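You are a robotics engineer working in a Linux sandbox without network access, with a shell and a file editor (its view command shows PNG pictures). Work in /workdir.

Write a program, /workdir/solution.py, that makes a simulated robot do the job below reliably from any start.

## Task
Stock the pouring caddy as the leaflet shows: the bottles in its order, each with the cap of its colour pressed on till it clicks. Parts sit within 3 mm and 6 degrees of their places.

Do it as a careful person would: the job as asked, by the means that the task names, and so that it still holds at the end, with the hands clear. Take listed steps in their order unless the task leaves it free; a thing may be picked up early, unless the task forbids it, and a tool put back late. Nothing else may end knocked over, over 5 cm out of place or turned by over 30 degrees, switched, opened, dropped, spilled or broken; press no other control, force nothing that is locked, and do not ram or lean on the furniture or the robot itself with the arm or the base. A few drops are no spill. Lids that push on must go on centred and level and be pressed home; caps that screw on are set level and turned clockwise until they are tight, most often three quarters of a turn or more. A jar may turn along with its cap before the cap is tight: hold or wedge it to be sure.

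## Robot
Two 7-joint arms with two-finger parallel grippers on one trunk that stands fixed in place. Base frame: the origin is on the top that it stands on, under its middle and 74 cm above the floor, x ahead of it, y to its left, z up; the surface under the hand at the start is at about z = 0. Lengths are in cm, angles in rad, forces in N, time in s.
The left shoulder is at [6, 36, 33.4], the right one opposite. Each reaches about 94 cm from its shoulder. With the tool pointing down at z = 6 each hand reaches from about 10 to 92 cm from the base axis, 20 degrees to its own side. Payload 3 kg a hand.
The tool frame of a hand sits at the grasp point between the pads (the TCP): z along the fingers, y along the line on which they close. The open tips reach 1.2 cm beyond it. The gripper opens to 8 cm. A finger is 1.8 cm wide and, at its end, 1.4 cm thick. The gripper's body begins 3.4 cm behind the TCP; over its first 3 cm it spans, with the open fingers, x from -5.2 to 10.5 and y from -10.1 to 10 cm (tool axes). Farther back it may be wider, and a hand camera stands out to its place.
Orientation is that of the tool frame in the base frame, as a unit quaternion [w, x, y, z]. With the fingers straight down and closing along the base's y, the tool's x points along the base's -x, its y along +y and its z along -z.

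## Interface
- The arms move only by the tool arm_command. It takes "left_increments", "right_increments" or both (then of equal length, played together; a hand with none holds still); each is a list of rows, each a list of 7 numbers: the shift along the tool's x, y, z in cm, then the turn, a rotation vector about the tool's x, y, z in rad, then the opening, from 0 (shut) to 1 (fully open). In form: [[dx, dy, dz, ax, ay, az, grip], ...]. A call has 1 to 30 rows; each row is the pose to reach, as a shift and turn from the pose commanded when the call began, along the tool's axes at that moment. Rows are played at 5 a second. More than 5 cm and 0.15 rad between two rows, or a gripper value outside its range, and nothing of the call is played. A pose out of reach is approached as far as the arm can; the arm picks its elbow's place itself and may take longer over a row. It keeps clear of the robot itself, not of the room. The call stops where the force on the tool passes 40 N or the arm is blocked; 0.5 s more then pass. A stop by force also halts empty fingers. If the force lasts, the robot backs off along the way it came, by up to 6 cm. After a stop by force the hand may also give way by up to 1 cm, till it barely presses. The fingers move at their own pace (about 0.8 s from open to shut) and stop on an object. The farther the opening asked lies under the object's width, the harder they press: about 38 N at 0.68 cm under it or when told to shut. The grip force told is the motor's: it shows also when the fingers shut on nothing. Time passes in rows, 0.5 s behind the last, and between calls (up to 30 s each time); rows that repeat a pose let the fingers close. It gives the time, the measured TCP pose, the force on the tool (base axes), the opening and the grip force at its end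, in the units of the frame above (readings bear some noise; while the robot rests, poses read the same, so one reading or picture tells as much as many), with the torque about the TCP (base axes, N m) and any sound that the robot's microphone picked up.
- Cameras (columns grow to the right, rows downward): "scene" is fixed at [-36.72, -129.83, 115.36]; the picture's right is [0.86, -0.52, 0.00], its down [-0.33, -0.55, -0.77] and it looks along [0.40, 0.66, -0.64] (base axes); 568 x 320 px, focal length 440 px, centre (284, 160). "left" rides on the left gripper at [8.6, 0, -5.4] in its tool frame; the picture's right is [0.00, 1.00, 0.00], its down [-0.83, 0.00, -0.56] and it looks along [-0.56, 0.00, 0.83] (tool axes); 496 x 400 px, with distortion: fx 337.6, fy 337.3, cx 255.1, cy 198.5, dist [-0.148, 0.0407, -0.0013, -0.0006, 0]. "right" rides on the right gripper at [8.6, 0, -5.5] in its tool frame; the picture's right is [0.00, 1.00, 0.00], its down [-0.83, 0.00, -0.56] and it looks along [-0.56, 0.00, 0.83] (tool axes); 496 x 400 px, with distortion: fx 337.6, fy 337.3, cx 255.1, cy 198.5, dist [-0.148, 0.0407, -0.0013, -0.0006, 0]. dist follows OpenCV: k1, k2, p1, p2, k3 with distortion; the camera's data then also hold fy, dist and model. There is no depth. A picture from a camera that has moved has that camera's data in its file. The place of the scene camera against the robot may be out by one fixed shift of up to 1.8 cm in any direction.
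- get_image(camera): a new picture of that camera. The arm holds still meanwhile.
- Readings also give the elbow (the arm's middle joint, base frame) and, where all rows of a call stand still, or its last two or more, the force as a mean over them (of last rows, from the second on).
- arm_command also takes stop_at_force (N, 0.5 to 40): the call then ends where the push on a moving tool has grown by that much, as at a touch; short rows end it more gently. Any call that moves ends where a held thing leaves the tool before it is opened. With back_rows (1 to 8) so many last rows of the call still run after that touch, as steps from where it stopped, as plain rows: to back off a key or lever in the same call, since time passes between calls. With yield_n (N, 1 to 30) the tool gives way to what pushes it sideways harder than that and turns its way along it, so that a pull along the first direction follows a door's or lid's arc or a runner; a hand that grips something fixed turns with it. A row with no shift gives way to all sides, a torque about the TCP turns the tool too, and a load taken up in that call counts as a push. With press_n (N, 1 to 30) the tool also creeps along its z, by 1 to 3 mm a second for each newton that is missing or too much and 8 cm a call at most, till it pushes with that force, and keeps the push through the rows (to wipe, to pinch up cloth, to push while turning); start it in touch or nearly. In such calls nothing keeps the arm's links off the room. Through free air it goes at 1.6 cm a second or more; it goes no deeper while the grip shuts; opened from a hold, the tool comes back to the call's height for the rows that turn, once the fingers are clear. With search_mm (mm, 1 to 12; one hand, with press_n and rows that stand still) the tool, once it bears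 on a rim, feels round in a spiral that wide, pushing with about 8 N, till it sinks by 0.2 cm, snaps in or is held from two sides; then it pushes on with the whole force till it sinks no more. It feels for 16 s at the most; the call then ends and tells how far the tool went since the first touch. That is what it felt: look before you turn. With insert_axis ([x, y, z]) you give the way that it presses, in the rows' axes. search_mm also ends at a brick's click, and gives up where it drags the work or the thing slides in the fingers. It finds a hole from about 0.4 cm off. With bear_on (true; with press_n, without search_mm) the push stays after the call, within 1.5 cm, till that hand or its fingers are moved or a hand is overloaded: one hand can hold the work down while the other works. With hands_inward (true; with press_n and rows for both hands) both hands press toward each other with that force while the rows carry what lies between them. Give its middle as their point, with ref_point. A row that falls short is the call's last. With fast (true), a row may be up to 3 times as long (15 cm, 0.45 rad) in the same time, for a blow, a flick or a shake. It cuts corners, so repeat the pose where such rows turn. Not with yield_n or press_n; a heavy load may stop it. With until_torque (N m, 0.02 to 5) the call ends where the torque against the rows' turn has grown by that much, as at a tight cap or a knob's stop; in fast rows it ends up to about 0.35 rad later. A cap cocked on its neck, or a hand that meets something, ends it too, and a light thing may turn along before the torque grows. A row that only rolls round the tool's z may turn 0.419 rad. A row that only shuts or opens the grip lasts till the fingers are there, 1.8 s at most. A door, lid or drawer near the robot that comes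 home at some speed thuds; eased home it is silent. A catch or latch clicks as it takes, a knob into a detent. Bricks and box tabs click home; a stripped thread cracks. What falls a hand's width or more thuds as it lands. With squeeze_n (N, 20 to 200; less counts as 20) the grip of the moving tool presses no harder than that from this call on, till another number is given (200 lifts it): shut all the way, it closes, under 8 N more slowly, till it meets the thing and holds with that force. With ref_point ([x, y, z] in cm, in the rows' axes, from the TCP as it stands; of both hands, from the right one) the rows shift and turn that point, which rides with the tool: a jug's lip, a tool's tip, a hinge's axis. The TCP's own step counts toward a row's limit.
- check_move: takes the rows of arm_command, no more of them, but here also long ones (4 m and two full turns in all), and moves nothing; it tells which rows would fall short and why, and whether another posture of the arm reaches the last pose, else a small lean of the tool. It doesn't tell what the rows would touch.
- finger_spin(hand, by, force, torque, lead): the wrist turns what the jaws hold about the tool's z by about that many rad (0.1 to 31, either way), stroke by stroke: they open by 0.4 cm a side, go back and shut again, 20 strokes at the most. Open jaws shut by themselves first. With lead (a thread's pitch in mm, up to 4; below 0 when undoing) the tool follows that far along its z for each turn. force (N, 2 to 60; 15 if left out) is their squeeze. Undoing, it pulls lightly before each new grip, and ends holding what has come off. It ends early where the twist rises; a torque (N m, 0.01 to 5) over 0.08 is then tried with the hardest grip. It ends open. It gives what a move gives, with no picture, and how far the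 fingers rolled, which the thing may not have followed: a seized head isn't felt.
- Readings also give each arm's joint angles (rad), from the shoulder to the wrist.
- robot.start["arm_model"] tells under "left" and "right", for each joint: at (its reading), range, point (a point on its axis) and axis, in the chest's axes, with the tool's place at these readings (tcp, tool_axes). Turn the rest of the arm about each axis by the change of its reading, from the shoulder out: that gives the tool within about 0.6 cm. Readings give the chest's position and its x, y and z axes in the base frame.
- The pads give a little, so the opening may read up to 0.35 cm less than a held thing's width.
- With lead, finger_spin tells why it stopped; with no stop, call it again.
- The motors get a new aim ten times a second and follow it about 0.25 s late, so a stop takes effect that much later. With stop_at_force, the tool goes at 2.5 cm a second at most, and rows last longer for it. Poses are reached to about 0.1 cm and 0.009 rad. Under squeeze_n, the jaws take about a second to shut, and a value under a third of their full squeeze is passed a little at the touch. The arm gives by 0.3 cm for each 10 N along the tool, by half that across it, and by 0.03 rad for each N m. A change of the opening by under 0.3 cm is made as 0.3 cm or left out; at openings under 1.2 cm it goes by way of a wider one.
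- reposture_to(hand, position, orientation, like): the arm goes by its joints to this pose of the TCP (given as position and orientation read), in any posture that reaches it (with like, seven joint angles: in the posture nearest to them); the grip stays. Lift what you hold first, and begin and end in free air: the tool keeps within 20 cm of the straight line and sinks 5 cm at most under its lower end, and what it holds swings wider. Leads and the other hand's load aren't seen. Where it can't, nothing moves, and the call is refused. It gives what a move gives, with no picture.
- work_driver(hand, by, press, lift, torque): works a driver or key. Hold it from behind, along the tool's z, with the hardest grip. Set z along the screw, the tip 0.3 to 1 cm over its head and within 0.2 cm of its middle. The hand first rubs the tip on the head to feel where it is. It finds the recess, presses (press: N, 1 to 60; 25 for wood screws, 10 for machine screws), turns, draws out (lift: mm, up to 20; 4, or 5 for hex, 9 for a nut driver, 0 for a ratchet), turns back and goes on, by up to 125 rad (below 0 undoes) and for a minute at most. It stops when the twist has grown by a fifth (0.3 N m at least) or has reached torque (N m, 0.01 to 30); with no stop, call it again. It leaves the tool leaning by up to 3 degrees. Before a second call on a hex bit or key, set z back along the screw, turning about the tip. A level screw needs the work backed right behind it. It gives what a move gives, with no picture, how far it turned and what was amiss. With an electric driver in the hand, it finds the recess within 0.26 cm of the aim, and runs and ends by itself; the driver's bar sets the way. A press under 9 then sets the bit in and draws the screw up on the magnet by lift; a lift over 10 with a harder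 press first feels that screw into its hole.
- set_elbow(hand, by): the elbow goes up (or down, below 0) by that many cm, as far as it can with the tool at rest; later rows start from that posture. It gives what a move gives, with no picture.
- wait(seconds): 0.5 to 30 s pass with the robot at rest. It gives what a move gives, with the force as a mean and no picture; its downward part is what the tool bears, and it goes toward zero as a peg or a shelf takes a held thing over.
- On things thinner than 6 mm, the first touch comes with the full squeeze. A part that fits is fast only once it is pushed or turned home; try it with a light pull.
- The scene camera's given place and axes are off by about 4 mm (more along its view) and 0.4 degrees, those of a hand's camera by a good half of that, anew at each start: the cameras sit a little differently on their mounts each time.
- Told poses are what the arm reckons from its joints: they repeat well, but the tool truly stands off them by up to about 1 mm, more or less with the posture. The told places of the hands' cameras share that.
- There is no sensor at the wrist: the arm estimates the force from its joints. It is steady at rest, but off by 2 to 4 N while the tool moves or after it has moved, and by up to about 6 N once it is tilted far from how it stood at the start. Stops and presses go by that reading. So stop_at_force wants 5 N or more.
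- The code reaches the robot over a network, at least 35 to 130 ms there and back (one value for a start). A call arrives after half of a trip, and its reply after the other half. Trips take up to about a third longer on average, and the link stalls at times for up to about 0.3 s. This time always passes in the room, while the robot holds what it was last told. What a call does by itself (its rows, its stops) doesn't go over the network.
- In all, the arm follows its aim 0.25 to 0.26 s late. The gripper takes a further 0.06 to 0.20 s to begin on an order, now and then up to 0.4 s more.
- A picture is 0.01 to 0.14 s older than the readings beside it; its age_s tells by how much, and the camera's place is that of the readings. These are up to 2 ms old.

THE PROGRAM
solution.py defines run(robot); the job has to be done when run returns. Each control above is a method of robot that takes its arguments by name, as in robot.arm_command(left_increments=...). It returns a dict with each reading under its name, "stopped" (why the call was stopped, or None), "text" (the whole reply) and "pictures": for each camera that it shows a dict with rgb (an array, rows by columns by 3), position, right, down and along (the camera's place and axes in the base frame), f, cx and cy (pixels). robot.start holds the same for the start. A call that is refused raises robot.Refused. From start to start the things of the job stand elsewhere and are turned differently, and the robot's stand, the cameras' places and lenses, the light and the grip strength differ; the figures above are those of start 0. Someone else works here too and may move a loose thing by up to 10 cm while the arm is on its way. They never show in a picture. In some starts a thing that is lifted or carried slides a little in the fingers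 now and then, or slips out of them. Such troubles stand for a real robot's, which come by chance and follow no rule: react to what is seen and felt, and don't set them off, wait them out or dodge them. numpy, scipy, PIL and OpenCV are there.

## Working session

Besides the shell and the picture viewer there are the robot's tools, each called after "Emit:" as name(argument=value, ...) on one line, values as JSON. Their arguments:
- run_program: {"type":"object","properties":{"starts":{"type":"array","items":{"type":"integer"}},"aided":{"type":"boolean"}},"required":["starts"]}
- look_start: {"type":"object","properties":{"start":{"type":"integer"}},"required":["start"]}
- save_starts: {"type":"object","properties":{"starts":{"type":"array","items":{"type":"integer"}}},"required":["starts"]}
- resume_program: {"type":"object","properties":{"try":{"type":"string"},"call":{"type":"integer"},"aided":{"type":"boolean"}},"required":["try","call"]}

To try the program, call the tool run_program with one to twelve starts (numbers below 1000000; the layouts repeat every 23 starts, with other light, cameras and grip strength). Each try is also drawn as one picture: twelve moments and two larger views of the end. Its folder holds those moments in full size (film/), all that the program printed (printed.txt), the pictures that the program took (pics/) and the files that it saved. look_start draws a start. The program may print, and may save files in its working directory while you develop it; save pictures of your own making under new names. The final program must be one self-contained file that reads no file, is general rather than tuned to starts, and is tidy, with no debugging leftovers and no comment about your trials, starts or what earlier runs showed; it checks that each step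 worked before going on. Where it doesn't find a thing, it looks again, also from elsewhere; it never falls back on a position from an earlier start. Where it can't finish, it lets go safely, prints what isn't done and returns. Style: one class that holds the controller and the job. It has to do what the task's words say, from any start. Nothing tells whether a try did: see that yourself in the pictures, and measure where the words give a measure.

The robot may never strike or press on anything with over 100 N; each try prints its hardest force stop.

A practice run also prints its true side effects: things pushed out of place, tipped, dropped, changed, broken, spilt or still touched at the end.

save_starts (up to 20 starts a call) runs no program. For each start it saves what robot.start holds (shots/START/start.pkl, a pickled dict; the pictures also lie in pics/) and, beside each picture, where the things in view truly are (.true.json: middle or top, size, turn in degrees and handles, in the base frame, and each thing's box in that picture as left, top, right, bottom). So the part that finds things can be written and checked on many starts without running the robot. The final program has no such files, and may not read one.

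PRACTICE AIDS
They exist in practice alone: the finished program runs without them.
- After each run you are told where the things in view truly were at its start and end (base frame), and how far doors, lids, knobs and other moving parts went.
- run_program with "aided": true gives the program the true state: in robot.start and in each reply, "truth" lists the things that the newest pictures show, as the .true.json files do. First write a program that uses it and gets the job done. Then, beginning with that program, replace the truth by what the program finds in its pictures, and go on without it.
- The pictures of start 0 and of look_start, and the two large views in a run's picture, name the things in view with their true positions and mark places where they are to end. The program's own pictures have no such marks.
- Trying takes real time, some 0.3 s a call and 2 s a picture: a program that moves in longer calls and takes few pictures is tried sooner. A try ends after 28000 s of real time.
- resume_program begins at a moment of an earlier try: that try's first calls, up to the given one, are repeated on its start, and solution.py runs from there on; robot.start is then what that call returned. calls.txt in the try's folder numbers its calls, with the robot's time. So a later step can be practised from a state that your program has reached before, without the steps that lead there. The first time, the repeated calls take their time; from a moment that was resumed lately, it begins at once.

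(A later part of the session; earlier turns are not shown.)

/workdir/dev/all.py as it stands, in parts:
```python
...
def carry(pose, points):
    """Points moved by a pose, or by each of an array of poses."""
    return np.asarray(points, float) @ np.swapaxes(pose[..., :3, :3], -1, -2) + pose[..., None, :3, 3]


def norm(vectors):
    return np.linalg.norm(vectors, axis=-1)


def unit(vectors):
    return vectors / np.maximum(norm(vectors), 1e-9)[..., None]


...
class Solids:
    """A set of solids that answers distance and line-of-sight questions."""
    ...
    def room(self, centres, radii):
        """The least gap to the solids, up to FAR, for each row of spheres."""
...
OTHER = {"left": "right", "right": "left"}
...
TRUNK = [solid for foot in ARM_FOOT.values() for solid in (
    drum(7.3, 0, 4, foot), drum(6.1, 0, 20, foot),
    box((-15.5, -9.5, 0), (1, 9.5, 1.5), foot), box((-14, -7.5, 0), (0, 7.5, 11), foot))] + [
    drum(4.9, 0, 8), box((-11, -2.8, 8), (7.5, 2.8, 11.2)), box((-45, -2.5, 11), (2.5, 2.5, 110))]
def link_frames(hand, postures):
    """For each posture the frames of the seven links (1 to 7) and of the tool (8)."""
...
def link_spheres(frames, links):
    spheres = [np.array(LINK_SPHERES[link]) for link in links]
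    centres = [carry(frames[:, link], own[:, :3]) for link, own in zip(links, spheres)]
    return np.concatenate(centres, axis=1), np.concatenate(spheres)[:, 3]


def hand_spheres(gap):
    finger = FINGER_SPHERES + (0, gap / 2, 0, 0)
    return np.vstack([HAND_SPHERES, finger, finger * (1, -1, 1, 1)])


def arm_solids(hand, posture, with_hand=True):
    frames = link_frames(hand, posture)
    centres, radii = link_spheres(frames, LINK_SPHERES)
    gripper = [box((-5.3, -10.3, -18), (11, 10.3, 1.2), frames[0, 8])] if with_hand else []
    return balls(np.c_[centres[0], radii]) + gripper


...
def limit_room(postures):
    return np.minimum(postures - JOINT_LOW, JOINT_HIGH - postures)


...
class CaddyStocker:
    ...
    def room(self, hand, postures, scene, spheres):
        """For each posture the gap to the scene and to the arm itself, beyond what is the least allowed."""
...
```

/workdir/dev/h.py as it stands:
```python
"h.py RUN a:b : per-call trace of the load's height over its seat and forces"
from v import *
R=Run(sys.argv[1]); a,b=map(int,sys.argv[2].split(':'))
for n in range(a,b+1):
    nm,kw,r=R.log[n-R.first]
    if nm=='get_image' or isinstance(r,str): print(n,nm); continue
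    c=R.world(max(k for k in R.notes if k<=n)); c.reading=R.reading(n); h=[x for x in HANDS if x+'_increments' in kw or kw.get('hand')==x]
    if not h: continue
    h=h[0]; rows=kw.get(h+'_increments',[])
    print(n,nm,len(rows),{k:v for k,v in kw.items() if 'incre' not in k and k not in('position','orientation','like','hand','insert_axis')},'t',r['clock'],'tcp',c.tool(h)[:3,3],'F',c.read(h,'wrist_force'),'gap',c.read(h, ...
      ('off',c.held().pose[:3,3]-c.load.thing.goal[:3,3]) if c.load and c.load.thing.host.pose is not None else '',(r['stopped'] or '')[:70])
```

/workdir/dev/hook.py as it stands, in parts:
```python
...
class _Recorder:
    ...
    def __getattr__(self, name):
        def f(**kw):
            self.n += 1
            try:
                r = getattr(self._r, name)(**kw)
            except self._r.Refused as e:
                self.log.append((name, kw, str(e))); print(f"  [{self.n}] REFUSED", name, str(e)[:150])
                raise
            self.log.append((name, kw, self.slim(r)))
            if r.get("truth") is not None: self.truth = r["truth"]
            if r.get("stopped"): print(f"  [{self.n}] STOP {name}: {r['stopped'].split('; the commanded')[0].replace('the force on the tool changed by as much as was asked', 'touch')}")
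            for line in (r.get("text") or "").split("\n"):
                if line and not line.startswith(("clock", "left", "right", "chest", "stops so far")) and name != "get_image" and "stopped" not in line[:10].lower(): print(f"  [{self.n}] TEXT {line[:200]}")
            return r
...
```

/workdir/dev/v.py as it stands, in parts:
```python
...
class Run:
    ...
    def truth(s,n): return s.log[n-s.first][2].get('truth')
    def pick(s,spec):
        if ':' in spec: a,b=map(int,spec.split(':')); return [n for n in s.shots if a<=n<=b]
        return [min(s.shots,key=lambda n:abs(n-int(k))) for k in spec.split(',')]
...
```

View /workdir/pics/m.png

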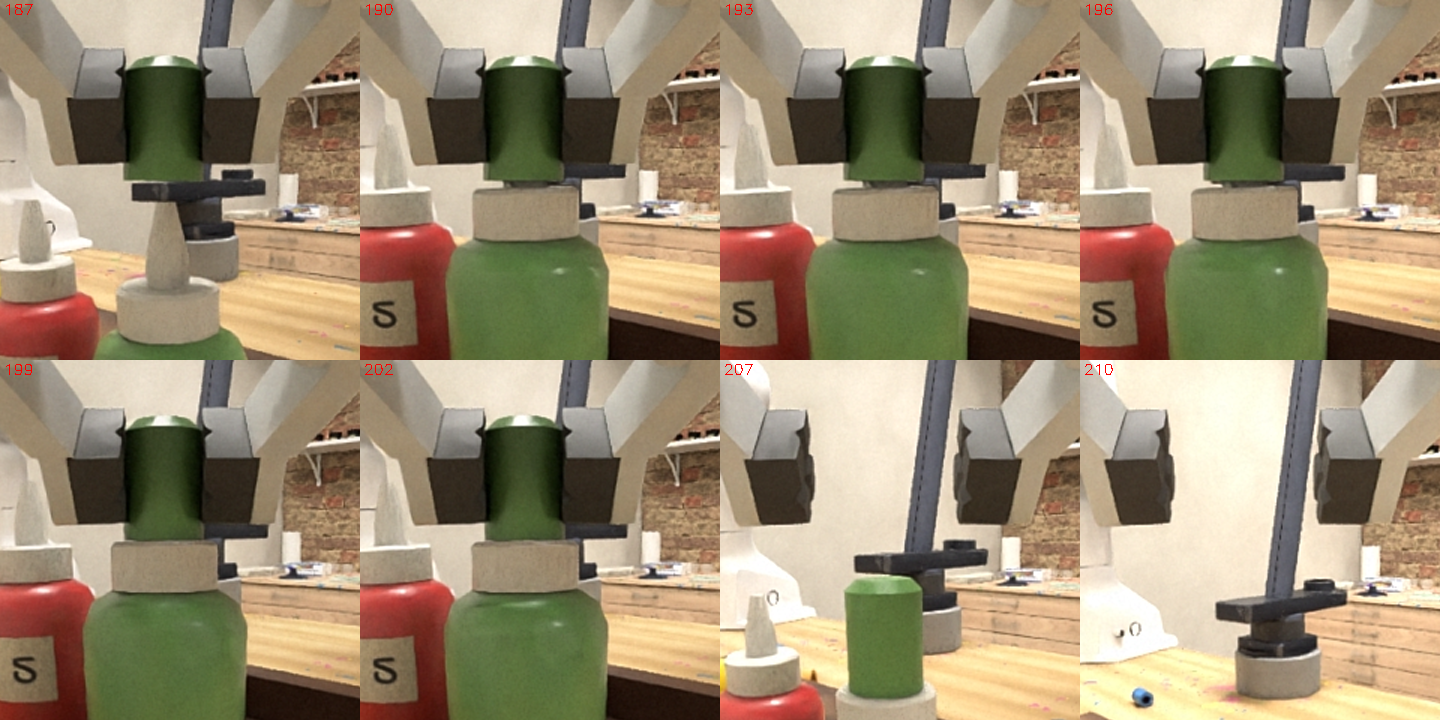

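```bash
cd /workdir && f(){ grep -v "stops so far" runs/$1/printed.txt | sed -e 's/; the commanded.*//' -e 's/the force on the tool changed by as much as was asked/touch/' -e 's/ q\[.*//' -e 's/  */ /g' | cut -c1-170; }; f 012_start6 | grep -n "^==" | awk '{print $1,$2,$5,$6,$7}' | uniq -f2 | tr '\n' ';'; echo; f 012_start6 | awk '/^== \[(6[5-9][0-9]|[78][0-9][0-9])\]/{p=1} p' | grep -v "^Not done" | head -90
```

```text
2:== [38] green bottle ;12:== [61] red bottle ;26:== [93] yellow bottle ;35:== [116] green cap ;78:== [189] red cap ;142:== [282] yellow cap ;206:== [369] white split cup;270:== [459] black canvas ;334:== [547] pink strainer ;398:== [632] sky measuring cup;456:== [725] wood stirrer ;
== [656] t=1378 real=1973 sky measuring cup
 [656] put seat [35.27 30.5 9.15] cost 3.7
 [659] aim gap 1.55 dgrip [-0.02 -0. 0.02] [-0.05 -0.14 0. ] dhost [-0.03 0. -0.01] green bottle err [ 0.07 -0.04 0.05] tilt 0
 [662] aim gap 1.55 dgrip [-0.01 0. 0.01] [-0.03 -0.06 -0. ] dhost [-0.01 -0.02 0.02] green bottle err [ 0.06 -0.06 0.07] tilt 0
 [667] settle x4 miss [-0.02 0.03 -0.04] rot [0.07 0.29 0.24] 
 [668] STOP arm_command: stopped in row 4 (left hand): touch
 [669] TEXT the left tool went since the first touch: [-0.01, 0.03, -0.02]
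sky measuring cup: the green cap does not go in
== [670] t=1407 real=2017 sky measuring cup
 [670] put seat [35.23 30.48 9.16] cost 3.7
 [673] aim gap 1.55 dgrip [-0.04 -0. 0.04] [-0.02 -0.19 0. ] dhost [ 0.03 0.02 -0.03] green bottle err [ 0.09 -0.04 0.04] tilt 0
 [676] aim gap 1.55 dgrip [-0.03 0. 0.01] [-0.02 0.14 0. ] dhost [ 0.01 -0.03 0.01] green bottle err [ 0.1 -0.07 0.04] tilt 0
 [677] settle x0 miss [-0.02 0.01 -0.04] rot [ 0.33 -0.21 -0.23] 
 [678] STOP arm_command: stopped in row 4 (left hand): touch
 [679] TEXT the left tool went since the first touch: [0.09, -0.39, -0.3]
sky measuring cup: the green cap does not go in
== [680] t=1432 real=2060 sky measuring cup
 [680] put seat [35.27 30.47 9.14] cost 3.7
 [683] aim gap 1.53 dgrip [-0.04 -0. -0.14] [-0.04 -0.54 0. ] dhost [-0. 0.01 0.01] green bottle err [ 0.1 -0.07 0.05] tilt 0
 [686] aim gap 1.53 dgrip [-0.01 0. 0.02] [-0.02 -0.26 -0. ] dhost [-0.03 0.03 0.01] green bottle err [ 0.07 -0.04 0.07] tilt 0
 [689] settle x2 miss [ 0.01 0.04 -0.05] rot [-0.39 0.11 -0.36] 
 [690] STOP arm_command: stopped in row 6 (left hand): touch
 [691] STOP arm_command: stopped in row 9 (left hand): touch
 [692] release at [0. 0.02 0.77] F [-1.6 1.5 -0.6]
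== [695] t=1448 real=2081 sky measuring cup
 [695] pick sky measuring cup [ 23.62 -29. 2.4 ] left lean 0 w3.8 cost 1.1
 [697] REFUSED reposture_to it found no way there; nothing moved
sky measuring cup: reposture_to was refused: it found no way there; nothing moved
== [697] t=1451 real=2083 sky measuring cup
 [697] pick sky measuring cup [ 23.62 -29. 2.4 ] left lean 0 w3.8 cost 1.0
 [698] REFUSED reposture_to it found no way there; nothing moved
sky measuring cup: reposture_to was refused: it found no way there; nothing moved
== [698] t=1451 real=2083 sky measuring cup
 [698] pick sky measuring cup [ 23.62 -29. 2.4 ] left lean 0 w3.8 cost 1.0
 [707] settle x2 miss [-0.04 -0. -0.01] rot [ 0.16 -0.28 0.02] sky measuring cup err [-0.26 0.06 0. ] tilt 0
 [709] put seat [27.57 20.57 1.1 ] cost 2.8
 [715] aim gap 3.71 dgrip [ 0.07 -0. -0.09] [-0.01 1.25 0. ] dhost [0. 0. 0.] sky measuring cup err [0.01 0.14 0.06] tilt 0 brown caddy err [-0.04 -0.04 0. ] tilt 0
 [718] aim gap 3.71 dgrip [ 0.01 0. -0.01] [-0.12 0.03 -0. ] dhost [0. 0. 0.] sky measuring cup err [-0.01 -0.01 0.04] tilt 1 brown caddy err [-0.04 -0.04 0. ] tilt 0
 [719] settle x0 miss [ 0. -0.03 -0.08] rot [0.09 0.03 0.19] 
 [720] STOP arm_command: stopped in row 7 (left hand): touch
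 [720] release at [0.05 0. 0.07] F [-2.5 0.7 0.8]
 [725] seated True [ 0.02 -0.04 0.06 0.12 -0.08 0. ] sky measuring cup err [-0.08 -0.05 0.06] tilt 0
== [725] t=1487 real=2125 wood stirrer
 [725] pick wood stirrer [45.55 15.68 6.25] right lean 0 w0.3 cost 1.6
 [742] settle x4 miss [-0.04 0.05 0.01] rot [-0.13 -0.1 -0.05] wood stirrer err [ 0.05 -0.02 -0.05] tilt 1
 [744] put seat [29.47 1.53 1.1 ] cost 1.0
 [747] aim gap 0.31 dgrip [-0. -0. 0.] [-0.14 0.15 0.21] dhost [-0.06 -0.13 0. ] wood stirrer err [-0.07 -0.07 -0.07] tilt 0 brown caddy err [ 0.02 -0.1 0. ] tilt 0
 [750] aim gap 0.31 dgrip [-0.03 -0. 0.01] [ 0.13 -0.58 0.02] dhost [0. 0. 0.] wood stirrer err [-0.04 0.03 -0.11] tilt 0 brown caddy err [ 0.02 -0.1 0. ] tilt 0
 [755] settle x4 miss [-0.01 -0.03 -0.05] rot [-0.1 0.3 -0.24] 
 [756] STOP arm_command: stopped in row 7 (right hand): touch
 [756] release at [ 0.06 0.06 -0.09] F [-0.8 -0.7 -0.1]
 [761] seated False [-0.04 0.02 0.53 -0.15 1.24 0.46] wood stirrer err [ 0.02 -0.18 0.48] tilt 0
== [761] t=1541 real=2179 wood stirrer
 [761] pick wood stirrer [29.42 1.32 7.38] right lean 1 w0.3 cost 0.6
 [772] settle x4 miss [0.07 0.04 0.04] rot [-0.25 -0.14 0.08] wood stirrer err [ 0.03 -0.15 0.48] tilt 0
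 [774] put seat [29.39 1.44 1.1 ] cost 0.5
 [777] aim gap 0.25 dgrip [ 0.03 -0. 0.06] [-0.11 1.13 0.03] dhost [-0.02 0.02 0. ] wood stirrer err [-0.03 -0.27 0.49] tilt 1 brown caddy err [-0.01 -0.04 0. ] tilt 0
 [780] aim gap 0.25 dgrip [-0.02 0.01 0.1 ] [ 0.3 -0.17 0.02] dhost [0. 0. 0.] wood stirrer err [ 0.02 -0.2 0.35] tilt 0 brown caddy err [-0.01 -0.04 0. ] tilt 0
 [781] settle x0 miss [-0.03 0.01 0.01] rot [0.03 0.15 0.12] 
 [782] STOP arm_command: stopped in row 7 (right hand): touch
 [782] release at [0.08 0.04 0.38] F [-3.7 0.9 1.2]
 [787] seated True [ 0.01 0.01 -0.01 -0.01 -0.03 0.24] wood stirrer err [-0.03 -0.04 -0.06] tilt 0
== [787] t=1571 real=2209 wood stirrer
 [787] pick wood stirrer [44.48 10.79 6.25] right lean 0 w0.3 cost 0.9
 [798] settle x4 miss [-0.04 -0.01 -0.06] rot [ 0.1 -0.13 0.29] wood stirrer err [ 0.08 -0.01 -0.05] tilt 0
 [800] put seat [25.76 1.46 1.1 ] cost 1.5
 [803] aim gap 0.31 dgrip [ 0.03 -0. 0.11] [-0.1 1.03 0.1 ] dhost [ 0.01 -0.01 0. ] wood stirrer err [-0.02 -0.15 -0.14] tilt 0 brown caddy err [-0.01 -0.05 0. ] tilt 0
 [806] aim gap 0.31 dgrip [-0.02 0. -0.07] [-0.17 -1.23 -0.44] dhost [0. 0. 0.] wood stirrer err [ 0.02 -0.01 -0.09] tilt 1 brown caddy err [-0.01 -0.05 0. ] tilt 0
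 [811] settle x4 miss [-0.04 -0.05 -0.06] rot [-0.19 -0.28 0.23] 
 [812] STOP arm_command: stopped in row 4 (right hand): touch
 [813] STOP arm_command: stopped in row 2 (right hand): it sank and bears again, or is held from two sides
 [813] TEXT the right tool went since the first touch: [-0.34, -0.07, -2.13]
 [813] release at [ 0. 0.02 -0.21] F [-1.6 0.5 0.1]
 [818] seated False [ 0. -0.11 1.1 0.68 -0.02 -0.72] wood stirrer err [ 0.09 -0.04 1.05] tilt 3
== [818] t=1619 real=2262 wood stirrer
 [818] pick wood stirrer [25.59 1.46 7.95] right lean 1 w0.3 cost 0.9
 [827] settle x2 miss [0.03 0.03 0. ] rot [-0.2 -0.35 0.04] wood stirrer err [ 0.12 -0.09 1.05] tilt 3
 [829] put seat [25.8 1.4 1.1] cost 1.0
 [832] aim gap 0.23 dgrip [ 0.01 -0.01 -0.01] [ 0.16 0.42 -0.14] dhost [-0.03 0.09 0. ] wood stirrer err [ 0.03 -0.03 1.11] tilt 0 brown caddy err [ 0. -0.02 0. ] tilt 0
 [835] aim gap 0.23 dgrip [0.05 0.02 0.13] [ 0.02 1.61 -0.15] dhost [0. 0. 0.] wood stirrer err [-0.01 -0.21 0.99] tilt 0 brown caddy err [ 0. -0.02 0. ] tilt 0
 [840] settle x4 miss [ 0.03 0.04 -0.01] rot [-0.07 0.01 0.03] 
 [841] STOP arm_command: stopped in row 6 (right hand): touch
 [842] TEXT the right tool went since the first touch: [-0.08, -0.01, -0.26]
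 [842] release at [-0.01 0.08 0.69] F [-1.2 -0.6 8.8]
 [847] seated True [-0. -0. -0. 0.02 0.01 0.33] wood stirrer err [-0.01 0.08 -0.05] tilt 0
END calls 847 t=1668 real=2321 cpu=33
```

```bash
cd /workdir/dev; cat > t21.py <<'E'
from v import *
def stats(h,a,b,o,c):
    P=np.linspace(a,b,30); F=link_frames(h,P); T=F[:,8,:3,3]; d=unit(T[-1]-T[0]); off=norm(np.cross(T-T[0],d)).max(); sink=min(T[0,2],T[-1,2])-T[:,2].min()
    sp=hand_spheres(8); wrist, wr = link_spheres(F, (5, 6)); upper, ur = link_spheres(F, (1, 2)); g = carry(F[:, 8], sp[:, :3])
    far, fr = np.hstack([wrist[:, 3:], g]), np.r_[wr[3:], sp[:, 3]]
    own = (norm(far[:, :, None] - upper[:, None]) - fr[:, None] - ur).min()
    oth=Solids(arm_solids(OTHER[h],o)); tr=Solids(TRUNK); oth.FAR=tr.FAR=30
    return f"off {off:.0f} sink {sink:.0f} own {own:.1f} other {min(oth.room(*link_spheres(F,range(2,7))).min(),oth.room(g,sp[:,3]).min()):.0f} trunk {min(tr.room(*link_spheres(F,range(3,7))).min(),tr.room(g,sp[:,3]).min()):.0f} lim {limit_room(b).min():.2f} j{limit_room(b).argmin()+1}",own
for name in sys.argv[1:]:
    R=Run(name); rd={}; seen=set(); owns=[]
    for i,(n,k,r) in enumerate(R.log):
        if n=='reposture_to':
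            h=k['hand']; a=np.array(rd[h+'_joint angles']); b=np.array(k['like']); s,own=stats(h,a,b,np.array(rd[OTHER[h]+'_joint angles']),None)
            if isinstance(r,str):
                if tuple(b.round(1)) not in seen: print(name,i,h[0],a,b,s,r[:30]); seen.add(tuple(b.round(1)))
            else:
                e=np.abs(np.array(r[h+'_joint angles'])-b).max(); owns.append(own)
                if e>.12: print('  missed',i,h[0],b,np.array(r[h+'_joint angles']),s)
        if isinstance(r,dict): rd.update(r)
    print(len(owns),'ok; least own',np.sort(owns)[:6])
E
python3 t21.py 012_start0 012_start6 012_start10
```

```text
012_start0 23 l [ 0.74 -0.13  0.28  2.1   0.3   1.7   0.44] [0.99 0.48 0.23 1.37 0.45 1.54 1.14] off 1 sink 0 own 22.1 other 2 trunk 8 lim 0.91 j6 it found no way there; nothing
  missed 30 l [ 0.85 -0.17 -0.16  1.37 -0.16  1.39  0.45] [ 0.72 -0.17 -0.05  1.36 -0.12  1.39  0.43] off 5 sink 0 own 28.9 other 9 trunk 9 lim 0.92 j4
  missed 31 l [ 0.74 -0.88 -0.52  1.45 -0.29  1.41 -0.24] [ 0.26 -0.68 -0.5   1.45  0.18  1.4  -0.52] off 6 sink 0 own 28.9 other 30 trunk 21 lim 0.84 j2
  missed 96 l [ 0.73 -1.1  -0.68  2.03  0.21  1.1  -1.64] [ 0.39 -0.88 -0.61  2.01  0.59  1.22 -1.9 ] off 3 sink 0 own 23.2 other 30 trunk 19 lim 0.62 j2
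  missed 97 l [ 1.16 -1.29 -0.39  2.06  0.3   0.61 -2.14] [ 0.86 -1.16 -0.38  2.02  0.75  0.75 -2.42] off 4 sink 0 own 22.0 other 30 trunk 16 lim 0.43 j2
012_start0 163 l [-0.02 -0.2  -1.38  1.91  0.01  1.3  -0.81] [ 0.53  0.1  -1.08  2.72  0.13  2.04 -0.42] off 13 sink 2 own 2.6 other 30 trunk 3 lim 0.31 j4 it found no way there; nothing
012_start0 722 l [ 0.37  0.72  0.85  1.74 -0.25  0.9  -1.06] [ 0.98  0.83  0.52  1.31 -0.42  1.11 -0.81] off 1 sink 1 own 27.4 other 3 trunk 4 lim 0.86 j4 it found no way there; nothing
012_start0 723 l [ 0.37  0.72  0.85  1.74 -0.25  0.9  -1.06] [ 1.03  0.81  0.43  1.31 -0.35  1.09 -1.37] off 1 sink 1 own 27.4 other 5 trunk 5 lim 0.86 j4 it found no way there; nothing
012_start0 724 l [ 0.37  0.72  0.85  1.74 -0.25  0.9  -1.06] [ 0.77  0.98  0.89  1.28 -0.76  1.22 -0.68] off 0 sink 0 own 27.4 other 3 trunk 4 lim 0.74 j2 it found no way there; nothing
012_start0 725 l [ 0.37  0.72  0.85  1.74 -0.25  0.9  -1.06] [ 0.9   0.87  0.64  1.3  -0.53  1.14 -2.08] off 1 sink 0 own 27.4 other 5 trunk 6 lim 0.85 j2 it found no way there; nothing
012_start0 726 l [ 0.37  0.72  0.85  1.74 -0.25  0.9  -1.06] [ 0.69  1.08  1.05  1.27 -0.92  1.29 -1.93] off 1 sink 0 own 27.4 other 5 trunk 6 lim 0.64 j2 it found no way there; nothing
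012_start0 727 l [ 0.37  0.72  0.85  1.74 -0.25  0.9  -1.06] [ 1.03  0.81  0.44  1.31 -0.36  1.09  0.73] off 1 sink 1 own 27.4 other 3 trunk 4 lim 0.86 j4 it found no way there; nothing
012_start0 728 l [ 0.37  0.72  0.85  1.74 -0.25  0.9  -1.06] [ 0.64  1.18  1.21  1.26 -1.08  1.38 -1.36] off 1 sink 0 own 27.4 other 5 trunk 6 lim 0.54 j2 it found no way there; nothing
107 ok; least own [ 3.18  3.32 10.35 10.41 11.41 11.54]
  missed 39 l [ 0.37 -0.05 -0.59  2.44 -0.04  0.75  0.34] [ 0.2  -0.04 -0.43  2.44 -0.02  0.75  0.31] off 14 sink 0 own 19.9 other 10 trunk 9 lim 0.59 j4
012_start6 76 l [ 1.52  0.31 -2.08  2.85 -2.58 -0.51 -0.82] [ 1.47  0.01 -1.98  2.2  -2.15 -0.11 -0.48] off 4 sink 0 own 2.6 other 30 trunk 8 lim 0.46 j6 it found no way there; nothing
012_start6 136 l [ 1.47 -0.04 -1.47  2.48  1.14  1.21  0.09] [ 0.98  0.63 -2.13  2.73  0.9   1.25  0.45] off 9 sink 3 own 9.1 other 30 trunk 18 lim 0.30 j4 it found no way there; nothing
012_start6 137 l [ 1.47 -0.04 -1.47  2.48  1.14  1.21  0.09] [ 1.14  0.49 -2.15  2.77  1.09  1.24  0.48] off 6 sink 1 own 6.9 other 30 trunk 17 lim 0.26 j4 it found no way there; nothing
012_start6 138 l [ 1.47 -0.04 -1.47  2.48  1.14  1.21  0.09] [ 0.93  0.54 -2.1   2.77  1.17  1.36  0.59] off 7 sink 2 own 6.1 other 30 trunk 16 lim 0.26 j4 it found no way there; nothing
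012_start6 139 l [ 1.47 -0.04 -1.47  2.48  1.14  1.21  0.09] [ 0.82  0.66 -2.06  2.81  1.18  1.32  0.48] off 9 sink 2 own 4.7 other 30 trunk 15 lim 0.22 j4 it found no way there; nothing
012_start6 140 l [ 1.47 -0.04 -1.47  2.48  1.14  1.21  0.09] [ 1.1   0.61 -2.26  2.89  1.04  1.33  0.54] off 8 sink 2 own 4.7 other 30 trunk 12 lim 0.14 j4 it found no way there; nothing
012_start6 141 l [ 1.47 -0.04 -1.47  2.48  1.14  1.21  0.09] [ 1.07  0.65 -2.17  2.89  1.19  1.27  0.4 ] off 7 sink 2 own 3.3 other 30 trunk 13 lim 0.14 j4 it found no way there; nothing
  missed 190 l [ 0.11 -0.02 -0.07  2.53  0.21  1.33 -2.97] [-0.07 -0.02  0.11  2.53  0.22  1.33 -2.98] off 0 sink 0 own 13.8 other 30 trunk 17 lim 0.50 j4
  missed 200 l [ 0.1  -0.02 -0.06  2.53  0.22  1.33 -2.98] [-0.07 -0.02  0.11  2.52  0.22  1.33 -2.98] off 0 sink 0 own 17.4 other 30 trunk 21 lim 0.50 j4
  missed 210 l [ 0.1  -0.02 -0.06  2.53  0.22  1.33 -2.98] [-0.08 -0.02  0.11  2.53  0.22  1.32 -2.98] off 0 sink 0 own 17.4 other 30 trunk 21 lim 0.50 j4
  missed 224 l [ 0.1  -0.02 -0.06  2.53  0.22  1.33 -2.98] [-0.08 -0.02  0.12  2.53  0.22  1.32 -2.98] off 0 sink 0 own 17.4 other 30 trunk 21 lim 0.50 j4
  missed 235 l [ 0.1  -0.02 -0.06  2.53  0.22  1.32 -2.98] [-0.08 -0.02  0.12  2.53  0.22  1.32 -2.98] off 0 sink 0 own 17.4 other 30 trunk 22 lim 0.50 j4
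  missed 245 l [ 0.1  -0.02 -0.06  2.53  0.22  1.32 -2.98] [-0.08 -0.02  0.12  2.53  0.22  1.33 -2.98] off 0 sink 0 own 17.5 other 30 trunk 21 lim 0.50 j4
  missed 257 l [ 0.12 -0.03 -0.08  2.53  0.21  1.32 -2.97] [-0.08 -0.03  0.12  2.53  0.22  1.32 -2.98] off 0 sink 0 own 17.4 other 30 trunk 22 lim 0.50 j4
  missed 269 l [ 0.13 -0.03 -0.08  2.53  0.21  1.32 -2.97] [-0.08 -0.02  0.12  2.53  0.22  1.32 -2.98] off 0 sink 0 own 17.3 other 30 trunk 21 lim 0.50 j4
  missed 283 l [ 0.13 -0.03 -0.09  2.53  0.21  1.32 -2.97] [-0.08 -0.03  0.13  2.53  0.22  1.32 -2.98] off 0 sink 0 own 17.4 other 30 trunk 21 lim 0.50 j4
  missed 293 l [ 0.16 -0.03 -0.11  2.54  0.21  1.31 -2.97] [-0.08 -0.04  0.13  2.54  0.22  1.31 -2.98] off 0 sink 0 own 17.2 other 30 trunk 21 lim 0.49 j4
  missed 304 l [ 0.16 -0.04 -0.11  2.54  0.21  1.3  -2.97] [-0.08 -0.04  0.13  2.54  0.22  1.3  -2.98] off 0 sink 0 own 17.2 other 30 trunk 21 lim 0.49 j4
  missed 314 l [ 0.18 -0.04 -0.13  2.55  0.21  1.3  -2.97] [-0.08 -0.04  0.13  2.55  0.21  1.3  -2.97] off 0 sink 0 own 17.2 other 30 trunk 21 lim 0.48 j4
  missed 392 l [ 0.22 -0.07 -0.18  2.57  0.2   1.26 -2.96] [ 0.1  -0.07 -0.05  2.57  0.2   1.27 -2.96] off 0 sink 0 own 16.9 other 30 trunk 22 lim 0.46 j4
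  missed 406 l [ 0.21 -0.07 -0.17  2.57  0.2   1.26 -2.96] [ 0.09 -0.07 -0.04  2.57  0.21  1.26 -2.96] off 0 sink 0 own 16.9 other 30 trunk 21 lim 0.46 j4
  missed 420 l [ 0.22 -0.07 -0.17  2.58  0.2   1.26 -2.96] [ 0.08 -0.07 -0.03  2.58  0.21  1.26 -2.97] off 0 sink 0 own 16.7 other 30 trunk 21 lim 0.45 j4
  missed 430 l [ 0.2  -0.07 -0.16  2.57  0.2   1.26 -2.96] [ 0.07 -0.07 -0.02  2.57  0.21  1.26 -2.97] off 0 sink 0 own 16.8 other 30 trunk 21 lim 0.46 j4
  missed 440 l [ 0.18 -0.07 -0.14  2.57  0.21  1.26 -2.96] [ 0.06 -0.07 -0.01  2.57  0.21  1.26 -2.97] off 0 sink 0 own 16.8 other 30 trunk 21 lim 0.46 j4
  missed 450 l [ 0.18 -0.07 -0.14  2.57  0.21  1.26 -2.96] [ 0.05 -0.07 -0.01  2.57  0.21  1.26 -2.97] off 0 sink 0 own 16.8 other 30 trunk 21 lim 0.46 j4
  missed 460 l [ 0.19 -0.07 -0.14  2.57  0.21  1.26 -2.96] [ 0.05 -0.07 -0.    2.57  0.22  1.27 -2.97] off 0 sink 0 own 16.9 other 30 trunk 22 lim 0.46 j4
  missed 501 l [ 0.31 -0.09 -0.26  2.59  0.18  1.23 -2.94] [ 0.17 -0.09 -0.12  2.58  0.19  1.24 -2.96] off 0 sink 0 own 16.7 other 30 trunk 22 lim 0.44 j4
012_start6 697 l [ 0.83  0.2  -0.13  2.17 -0.03  1.03 -2.69] [ 1.06  0.56  0.29  1.7  -0.19  0.91 -2.51] off 4 sink 0 own 22.8 other 3 trunk 4 lim 1.13 j7 it found no way there; nothing
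012_start6 698 l [ 0.83  0.2  -0.13  2.17 -0.03  1.03 -2.69] [ 1.11  0.55  0.22  1.7  -0.15  0.91 -3.06] off 4 sink 0 own 22.8 other 2 trunk 3 lim 0.58 j7 it found no way there; nothing
111 ok; least own [0.66 1.66 2.62 2.66 4.32 4.87]
  missed 145 l [ 1.09  0.05  0.08  2.18 -1.93  0.29 -0.61] [ 0.94  0.05  0.23  2.18 -1.94  0.29 -0.61] off 1 sink 0 own 24.5 other 7 trunk 7 lim 0.85 j4
  missed 160 l [ 0.16  0.08  0.34  2.46 -0.47  1.03 -2.21] [ 0.28  0.08  0.22  2.46 -0.46  1.02 -2.21] off 3 sink 0 own 21.5 other 24 trunk 16 lim 0.57 j4
  missed 161 l [-0.33 -0.    0.5   2.53  0.3   1.37 -2.91] [ 0.1  -0.    0.07  2.54  0.3   1.37 -2.91] off 2 sink 0 own 17.0 other 30 trunk 19 lim 0.50 j4
  missed 171 l [-0.34 -0.03  0.51  2.55  0.3   1.34 -2.91] [ 0.09 -0.02  0.08  2.55  0.29  1.34 -2.91] off 0 sink 0 own 16.5 other 30 trunk 20 lim 0.48 j4
  missed 740 r [ 1.22  0.06  0.06  2.35  0.04  0.79 -0.05] [ 1.08  0.06  0.2   2.35  0.04  0.8  -0.04] off 1 sink 0 own 20.9 other 8 trunk 2 lim 0.68 j4
148 ok; least own [2.81 2.94 6.76 6.78 6.83 6.83]
```

```bash
cd /workdir && cat > dev/p.sh <<'E'
#!/bin/bash
# p.sh RUN [from [to]] : compact printed.txt
grep -v "stops so far" /workdir/runs/$1/printed.txt | sed -e 's/; the commanded.*//' -e 's/the force on the tool changed by as much as was asked/touch/' -e 's/ q\[.*//' -e 's/  */ /g' -e 's/stopped in //' -e 's/arm_command: //' -e 's/\[ /[/g' | awk -v a=${2:-0} -v b=${3:-99999} '{ if (match($0,/^(== | )\[[0-9]+\]/)) { s=$0; sub(/^[^[]*\[/,"",s); n=s+0 } if (n>=a && n<=b) print }' | grep -v "^Not done" | cut -c1-${W:-170}
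E
chmod +x dev/p.sh; dev/p.sh 012_start10 | grep -v "aim\|settle\|put seat\|touch\|does not go in\|^==" | awk '{k=$0; sub(/^ \[[0-9]+\]/,"",k); if (k!=l) print; l=k}' | head -70; dev/p.sh 012_start0 690 | grep -v "neither\|^==" | head -30
```

```text
survey: missing [] caddy [29.25 12.08 2.1 ]
 [37] pick green bottle [36.68 40.95 4.9 ] left lean 0 w2.26 cost 2.2
green bottle: the orange bottle is no longer where it was
 [48] pick green bottle [36.69 40.88 4.9 ] left lean 0 w2.26 cost 2.0
 [76] release at [0.04 -0.03 0.04] F [-1. -1.4 1.4]
 [81] seated True [0.04 -0.01 0.08 -0.57 -0.41 -0. ] green bottle err [0.04 -0.01 0.08] tilt 0
 [81] pick red bottle [26.3 35.34 4.9 ] left lean 0 w2.26 cost 3.6
 [108] release at [0.02 0.02 -0.01] F [-1.4 0.1 -0.6]
 [113] seated True [-0.01 -0.11 0.08 -0.92 -0.64 0. ] red bottle err [-0.16 0.04 0.08] tilt 0
 [113] pick yellow bottle [57.85 54.48 4.9 ] left lean 0 w2.26 cost 1.3
 [133] release at [0.02 0.01 -0.01] F [-1.3 1.6 -0.9]
 [138] seated True [0.02 0.02 -0.15 -0.42 -0. -0. ] yellow bottle err [-0.07 -0.05 -0.15] tilt 0
 [143] pick green cap [27.25 -16.31 0.85] left lean 45 w1.7 cost 6.8
green cap: the yellow cap is no longer where it was
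red cap: the yellow cap is no longer where it was
pink strainer: the purple cap is no longer where it was
 [718] release at [0.23 -0.03 -0.18] F [-0.5 -3.4 -0.9]
 [719] TEXT heard: thud
 [721] pick sky measuring cup [10.26 4.25 2.4 ] right lean 35 w3.8 cost 4.3
 [752] release at [0. 0.05 0.09] F [3.3 -0.2 5.9]
 [757] seated True [-0.04 0. 0.34 -0.16 0.1 0. ] sky measuring cup err [-0.06 -0.03 0.34] tilt 0
 [757] pick wood stirrer [44.42 12.88 6.25] right lean 0 w0.3 cost 1.0
 [782] release at [-0.02 0.07 -0.03] F [1.5 -0.7 0.3]
 [787] seated False [-0.03 -0.06 2.09 -0.4 0.23 0.01] wood stirrer err [-0. -0.01 2.04] tilt 0
 [787] pick wood stirrer [27.3 -3.51 8.94] right lean 0 w0.3 cost 0.7
 [797] STOP row 2 (right hand): the held thing left the tool
wood stirrer: the wood stirrer is not in the fingers
 [802] pick wood stirrer [27.56 -3.49 6.56] right lean 3 w0.3 cost 0.9
 [828] STOP row 2 (right hand): it sank and bears again, or is held from two sides
 [828] release at [-0.08 0.21 -0.69] F [1.7 -0.2 2.3]
 [833] seated False [-0.04 -0.03 2.07 -0.29 0.39 -0.14] wood stirrer err [-0. -0.03 2.02] tilt 0
 [833] pick wood stirrer [27.3 -3.53 8.92] right lean 0 w0.3 cost 1.1
 [842] STOP row 1 (right hand): the force on the tool passed its limit at 40 N (the readings are from after the stop)
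wood stirrer: the wood stirrer is not in the fingers
 [848] pick wood stirrer [27.42 -3.46 8.94] right lean 2 w0.3 cost 1.1
wood stirrer: the wood stirrer is not in the fingers
 [864] pick wood stirrer [27.32 -3.52 8.88] right lean 1 w0.3 cost 0.8
 [890] release at [0.01 0.03 0.4 ] F [-0.1 0.4 0.2]
 [895] seated False [-0.01 0.01 0.99 -0.8 0.13 -0.44] wood stirrer err [-0.04 -0.03 0.93] tilt 1
 [895] pick wood stirrer [27.46 -3.53 7.83] right lean 1 w0.3 cost 1.1
 [913] release at [0.03 0.07 0.7 ] F [0.4 -0.1 1.9]
 [918] seated False [-0.01 -0.02 1. -0.34 0.04 -0.06] wood stirrer err [0.03 0. 0.95] tilt 0
 [918] pick wood stirrer [27.33 -3.5 7.85] right lean 0 w0.3 cost 1.1
 [939] release at [-0.06 0.19 0.47] F [1.2 0.9 10.2]
 [944] seated False [-0.02 -0.08 0.95 -0.13 0.3 -0.3 ] wood stirrer err [-0.02 -0.13 0.9 ] tilt 0
 [944] pick wood stirrer [44.83 7.9 6.25] right lean 0 w0.3 cost 1.2
 [970] release at [0.05 0.03 0.4 ] F [1.3 0.4 1.4]
 [975] seated True [0.01 -0. 0.02 -0.34 -0.06 0.53] wood stirrer err [0.03 -0.04 -0.04] tilt 0
END calls 975 t=1732 real=2175 cpu=28
 [690] TEXT the left tool went since the first touch: [-0.02, -0.03, 0.0]
pink strainer: the green cap does not go in
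 [691] put seat [35.21 -0.1 9.2 ] cost 3.9
 [694] aim gap 1.55 dgrip [-0.01 -0. 0.01] [0. -0.22 0. ] dhost [-0.02 -0.02 -0. ] green bottle err [0.08 0.14 0.1 ] tilt 0
 [697] aim gap 1.55 dgrip [-0.01 0. 0.01] [-0.07 -0.16 0. ] dhost [0.01 -0. -0. ] green bottle err [0.09 0.14 0.1 ] tilt 0
 [702] settle x4 miss [0.02 0.05 0.01] rot [0.11 -0.1 -0.21] 
 [703] STOP row 3 (left hand): touch
 [704] TEXT the left tool went since the first touch: [0.0, 0.03, 0.0]
pink strainer: the green cap does not go in
 [705] put seat [35.2 -0.12 9.2 ] cost 3.9
 [708] aim gap 1.55 dgrip [-0.01 0. 0.01] [-0.02 -0.16 -0. ] dhost [0.03 0.01 -0.01] green bottle err [0.12 0.15 0.09] tilt 0
 [711] aim gap 1.55 dgrip [-0. 0. 0.] [-0.02 -0.02 -0. ] dhost [-0.03 0.02 0. ] green bottle err [0.09 0.16 0.09] tilt 0
 [713] settle x1 miss [0.02 -0. -0.02] rot [0.05 -0.2 -0.1 ] 
 [715] STOP row 7 (left hand): touch
 [716] release at [0.07 0.01 0.04] F [1.5 0.1 0.9]
 [719] pick sky measuring cup [23.07 -36.06 2.4 ] left lean 0 w3.8 cost 1.4
 [722] REFUSED reposture_to it found no way there; nothing moved
sky measuring cup: reposture_to was refused: it found no way there; nothing moved
 [722] pick sky measuring cup [23.07 -36.06 2.4 ] left lean 0 w3.8 cost 0.9
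 [723] REFUSED reposture_to it found no way there; nothing moved
sky measuring cup: reposture_to was refused: it found no way there; nothing moved
 [723] pick sky measuring cup [23.07 -36.06 2.4 ] left lean 0 w3.8 cost 0.9
 [724] REFUSED reposture_to it found no way there; nothing moved
sky measuring cup: reposture_to was refused: it found no way there; nothing moved
 [724] pick sky measuring cup [23.07 -36.06 2.4 ] left lean 0 w3.8 cost 1.1
 [725] REFUSED reposture_to it found no way there; nothing moved
sky measuring cup: reposture_to was refused: it found no way there; nothing moved
 [725] pick sky measuring cup [23.07 -36.06 2.4 ] left lean 0 w3.8 cost 1.2
 [726] REFUSED reposture_to it found no way there; nothing moved
sky measuring cup: reposture_to was refused: it found no way there; nothing moved
```

```bash
cd /workdir/dev; python3 h.py 012_start0 750:754 | cut -c1-200; python3 - <<'E'
from v import *
R=Run('012_start0'); print([t for t in R.truth(R.shots[-1]) if 'stirrer' in t['name']])
R=Run('012_start10'); ims=[]
for n,i in ((R.pick('42')[0],4),(197,8),(R.pick('700')[0],9)):
  pass
for k in sorted(R.states):
    a=R.states[k]
    lost=[j for j,(p,b) in enumerate(a['things']) if p is None]
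    if lost: print(k,lost)
E
./p.sh 012_start10 36 50;  ./p.sh 012_start10 | grep -B2 "purple cap is no" | head -5
```

```text
750 arm_command 1 {} t 1556.3 tcp [ 45.91 -21.33  11.04] F [ 1.1 -0.2  0.8] gap 1.3 0.1  
751 arm_command 1 {'squeeze_n': 20} t 1558.2 tcp [ 45.88 -21.36  11.1 ] F [ 1.5 -0.4  0.5] gap 0.31 19.2  
752 arm_command 12 {} t 1560.2 tcp [ 45.9  -21.34  18.98] F [ 0.  -1.   0.2] gap 0.0 29.8  stopped in row 8 (left hand): the held thing left the tool; the comman
753 arm_command 1 {} t 1561.2 tcp [ 45.92 -21.33  18.94] F [-0.1 -0.8  0.2] gap 1.3 0.1  
754 arm_command 1 {} t 1562.7 tcp [ 45.92 -21.33  18.94] F [-0.3 -1.2  0.1] gap 7.94 0.0  
[{'name': 'paint stirrer', 'centre': [46.1, -16.4, 6.3], 'size': [1.8, 0.3, 11.5], 'yaw': -2.0, 'tilt': 0, 'foot_top_z': [0.5, 12.0]}, {'name': 'paint stirrer', 'centre': [44.5, -20.6, 7.2], 'size': [1.8, 0.3, 11.5], 'yaw': 0.0, 'tilt': 18, 'foot_top_z': [1.4, 12.9]}]
41 [7]
799 [21]
845 [21]
861 [21]
== [37] t=45 real=47 green bottle
 [37] pick green bottle [36.68 40.95 4.9 ] left lean 0 w2.26 cost 2.2
green bottle: the orange bottle is no longer where it was
== [41] t=55 real=54 green bottle
 [48] pick green bottle [36.69 40.88 4.9 ] left lean 0 w2.26 cost 2.0
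 [673] put seat [33.7 25.49 9.16] cost 3.5
 [676] aim gap 1.61 dgrip [-0.02 0. 0.03] [-0. -0.36 -0. ] dhost [-0.01 -0.02 -0.01] green bottle err [0.06 0.05 0.05] tilt 0
pink strainer: the purple cap is no longer where it was
```

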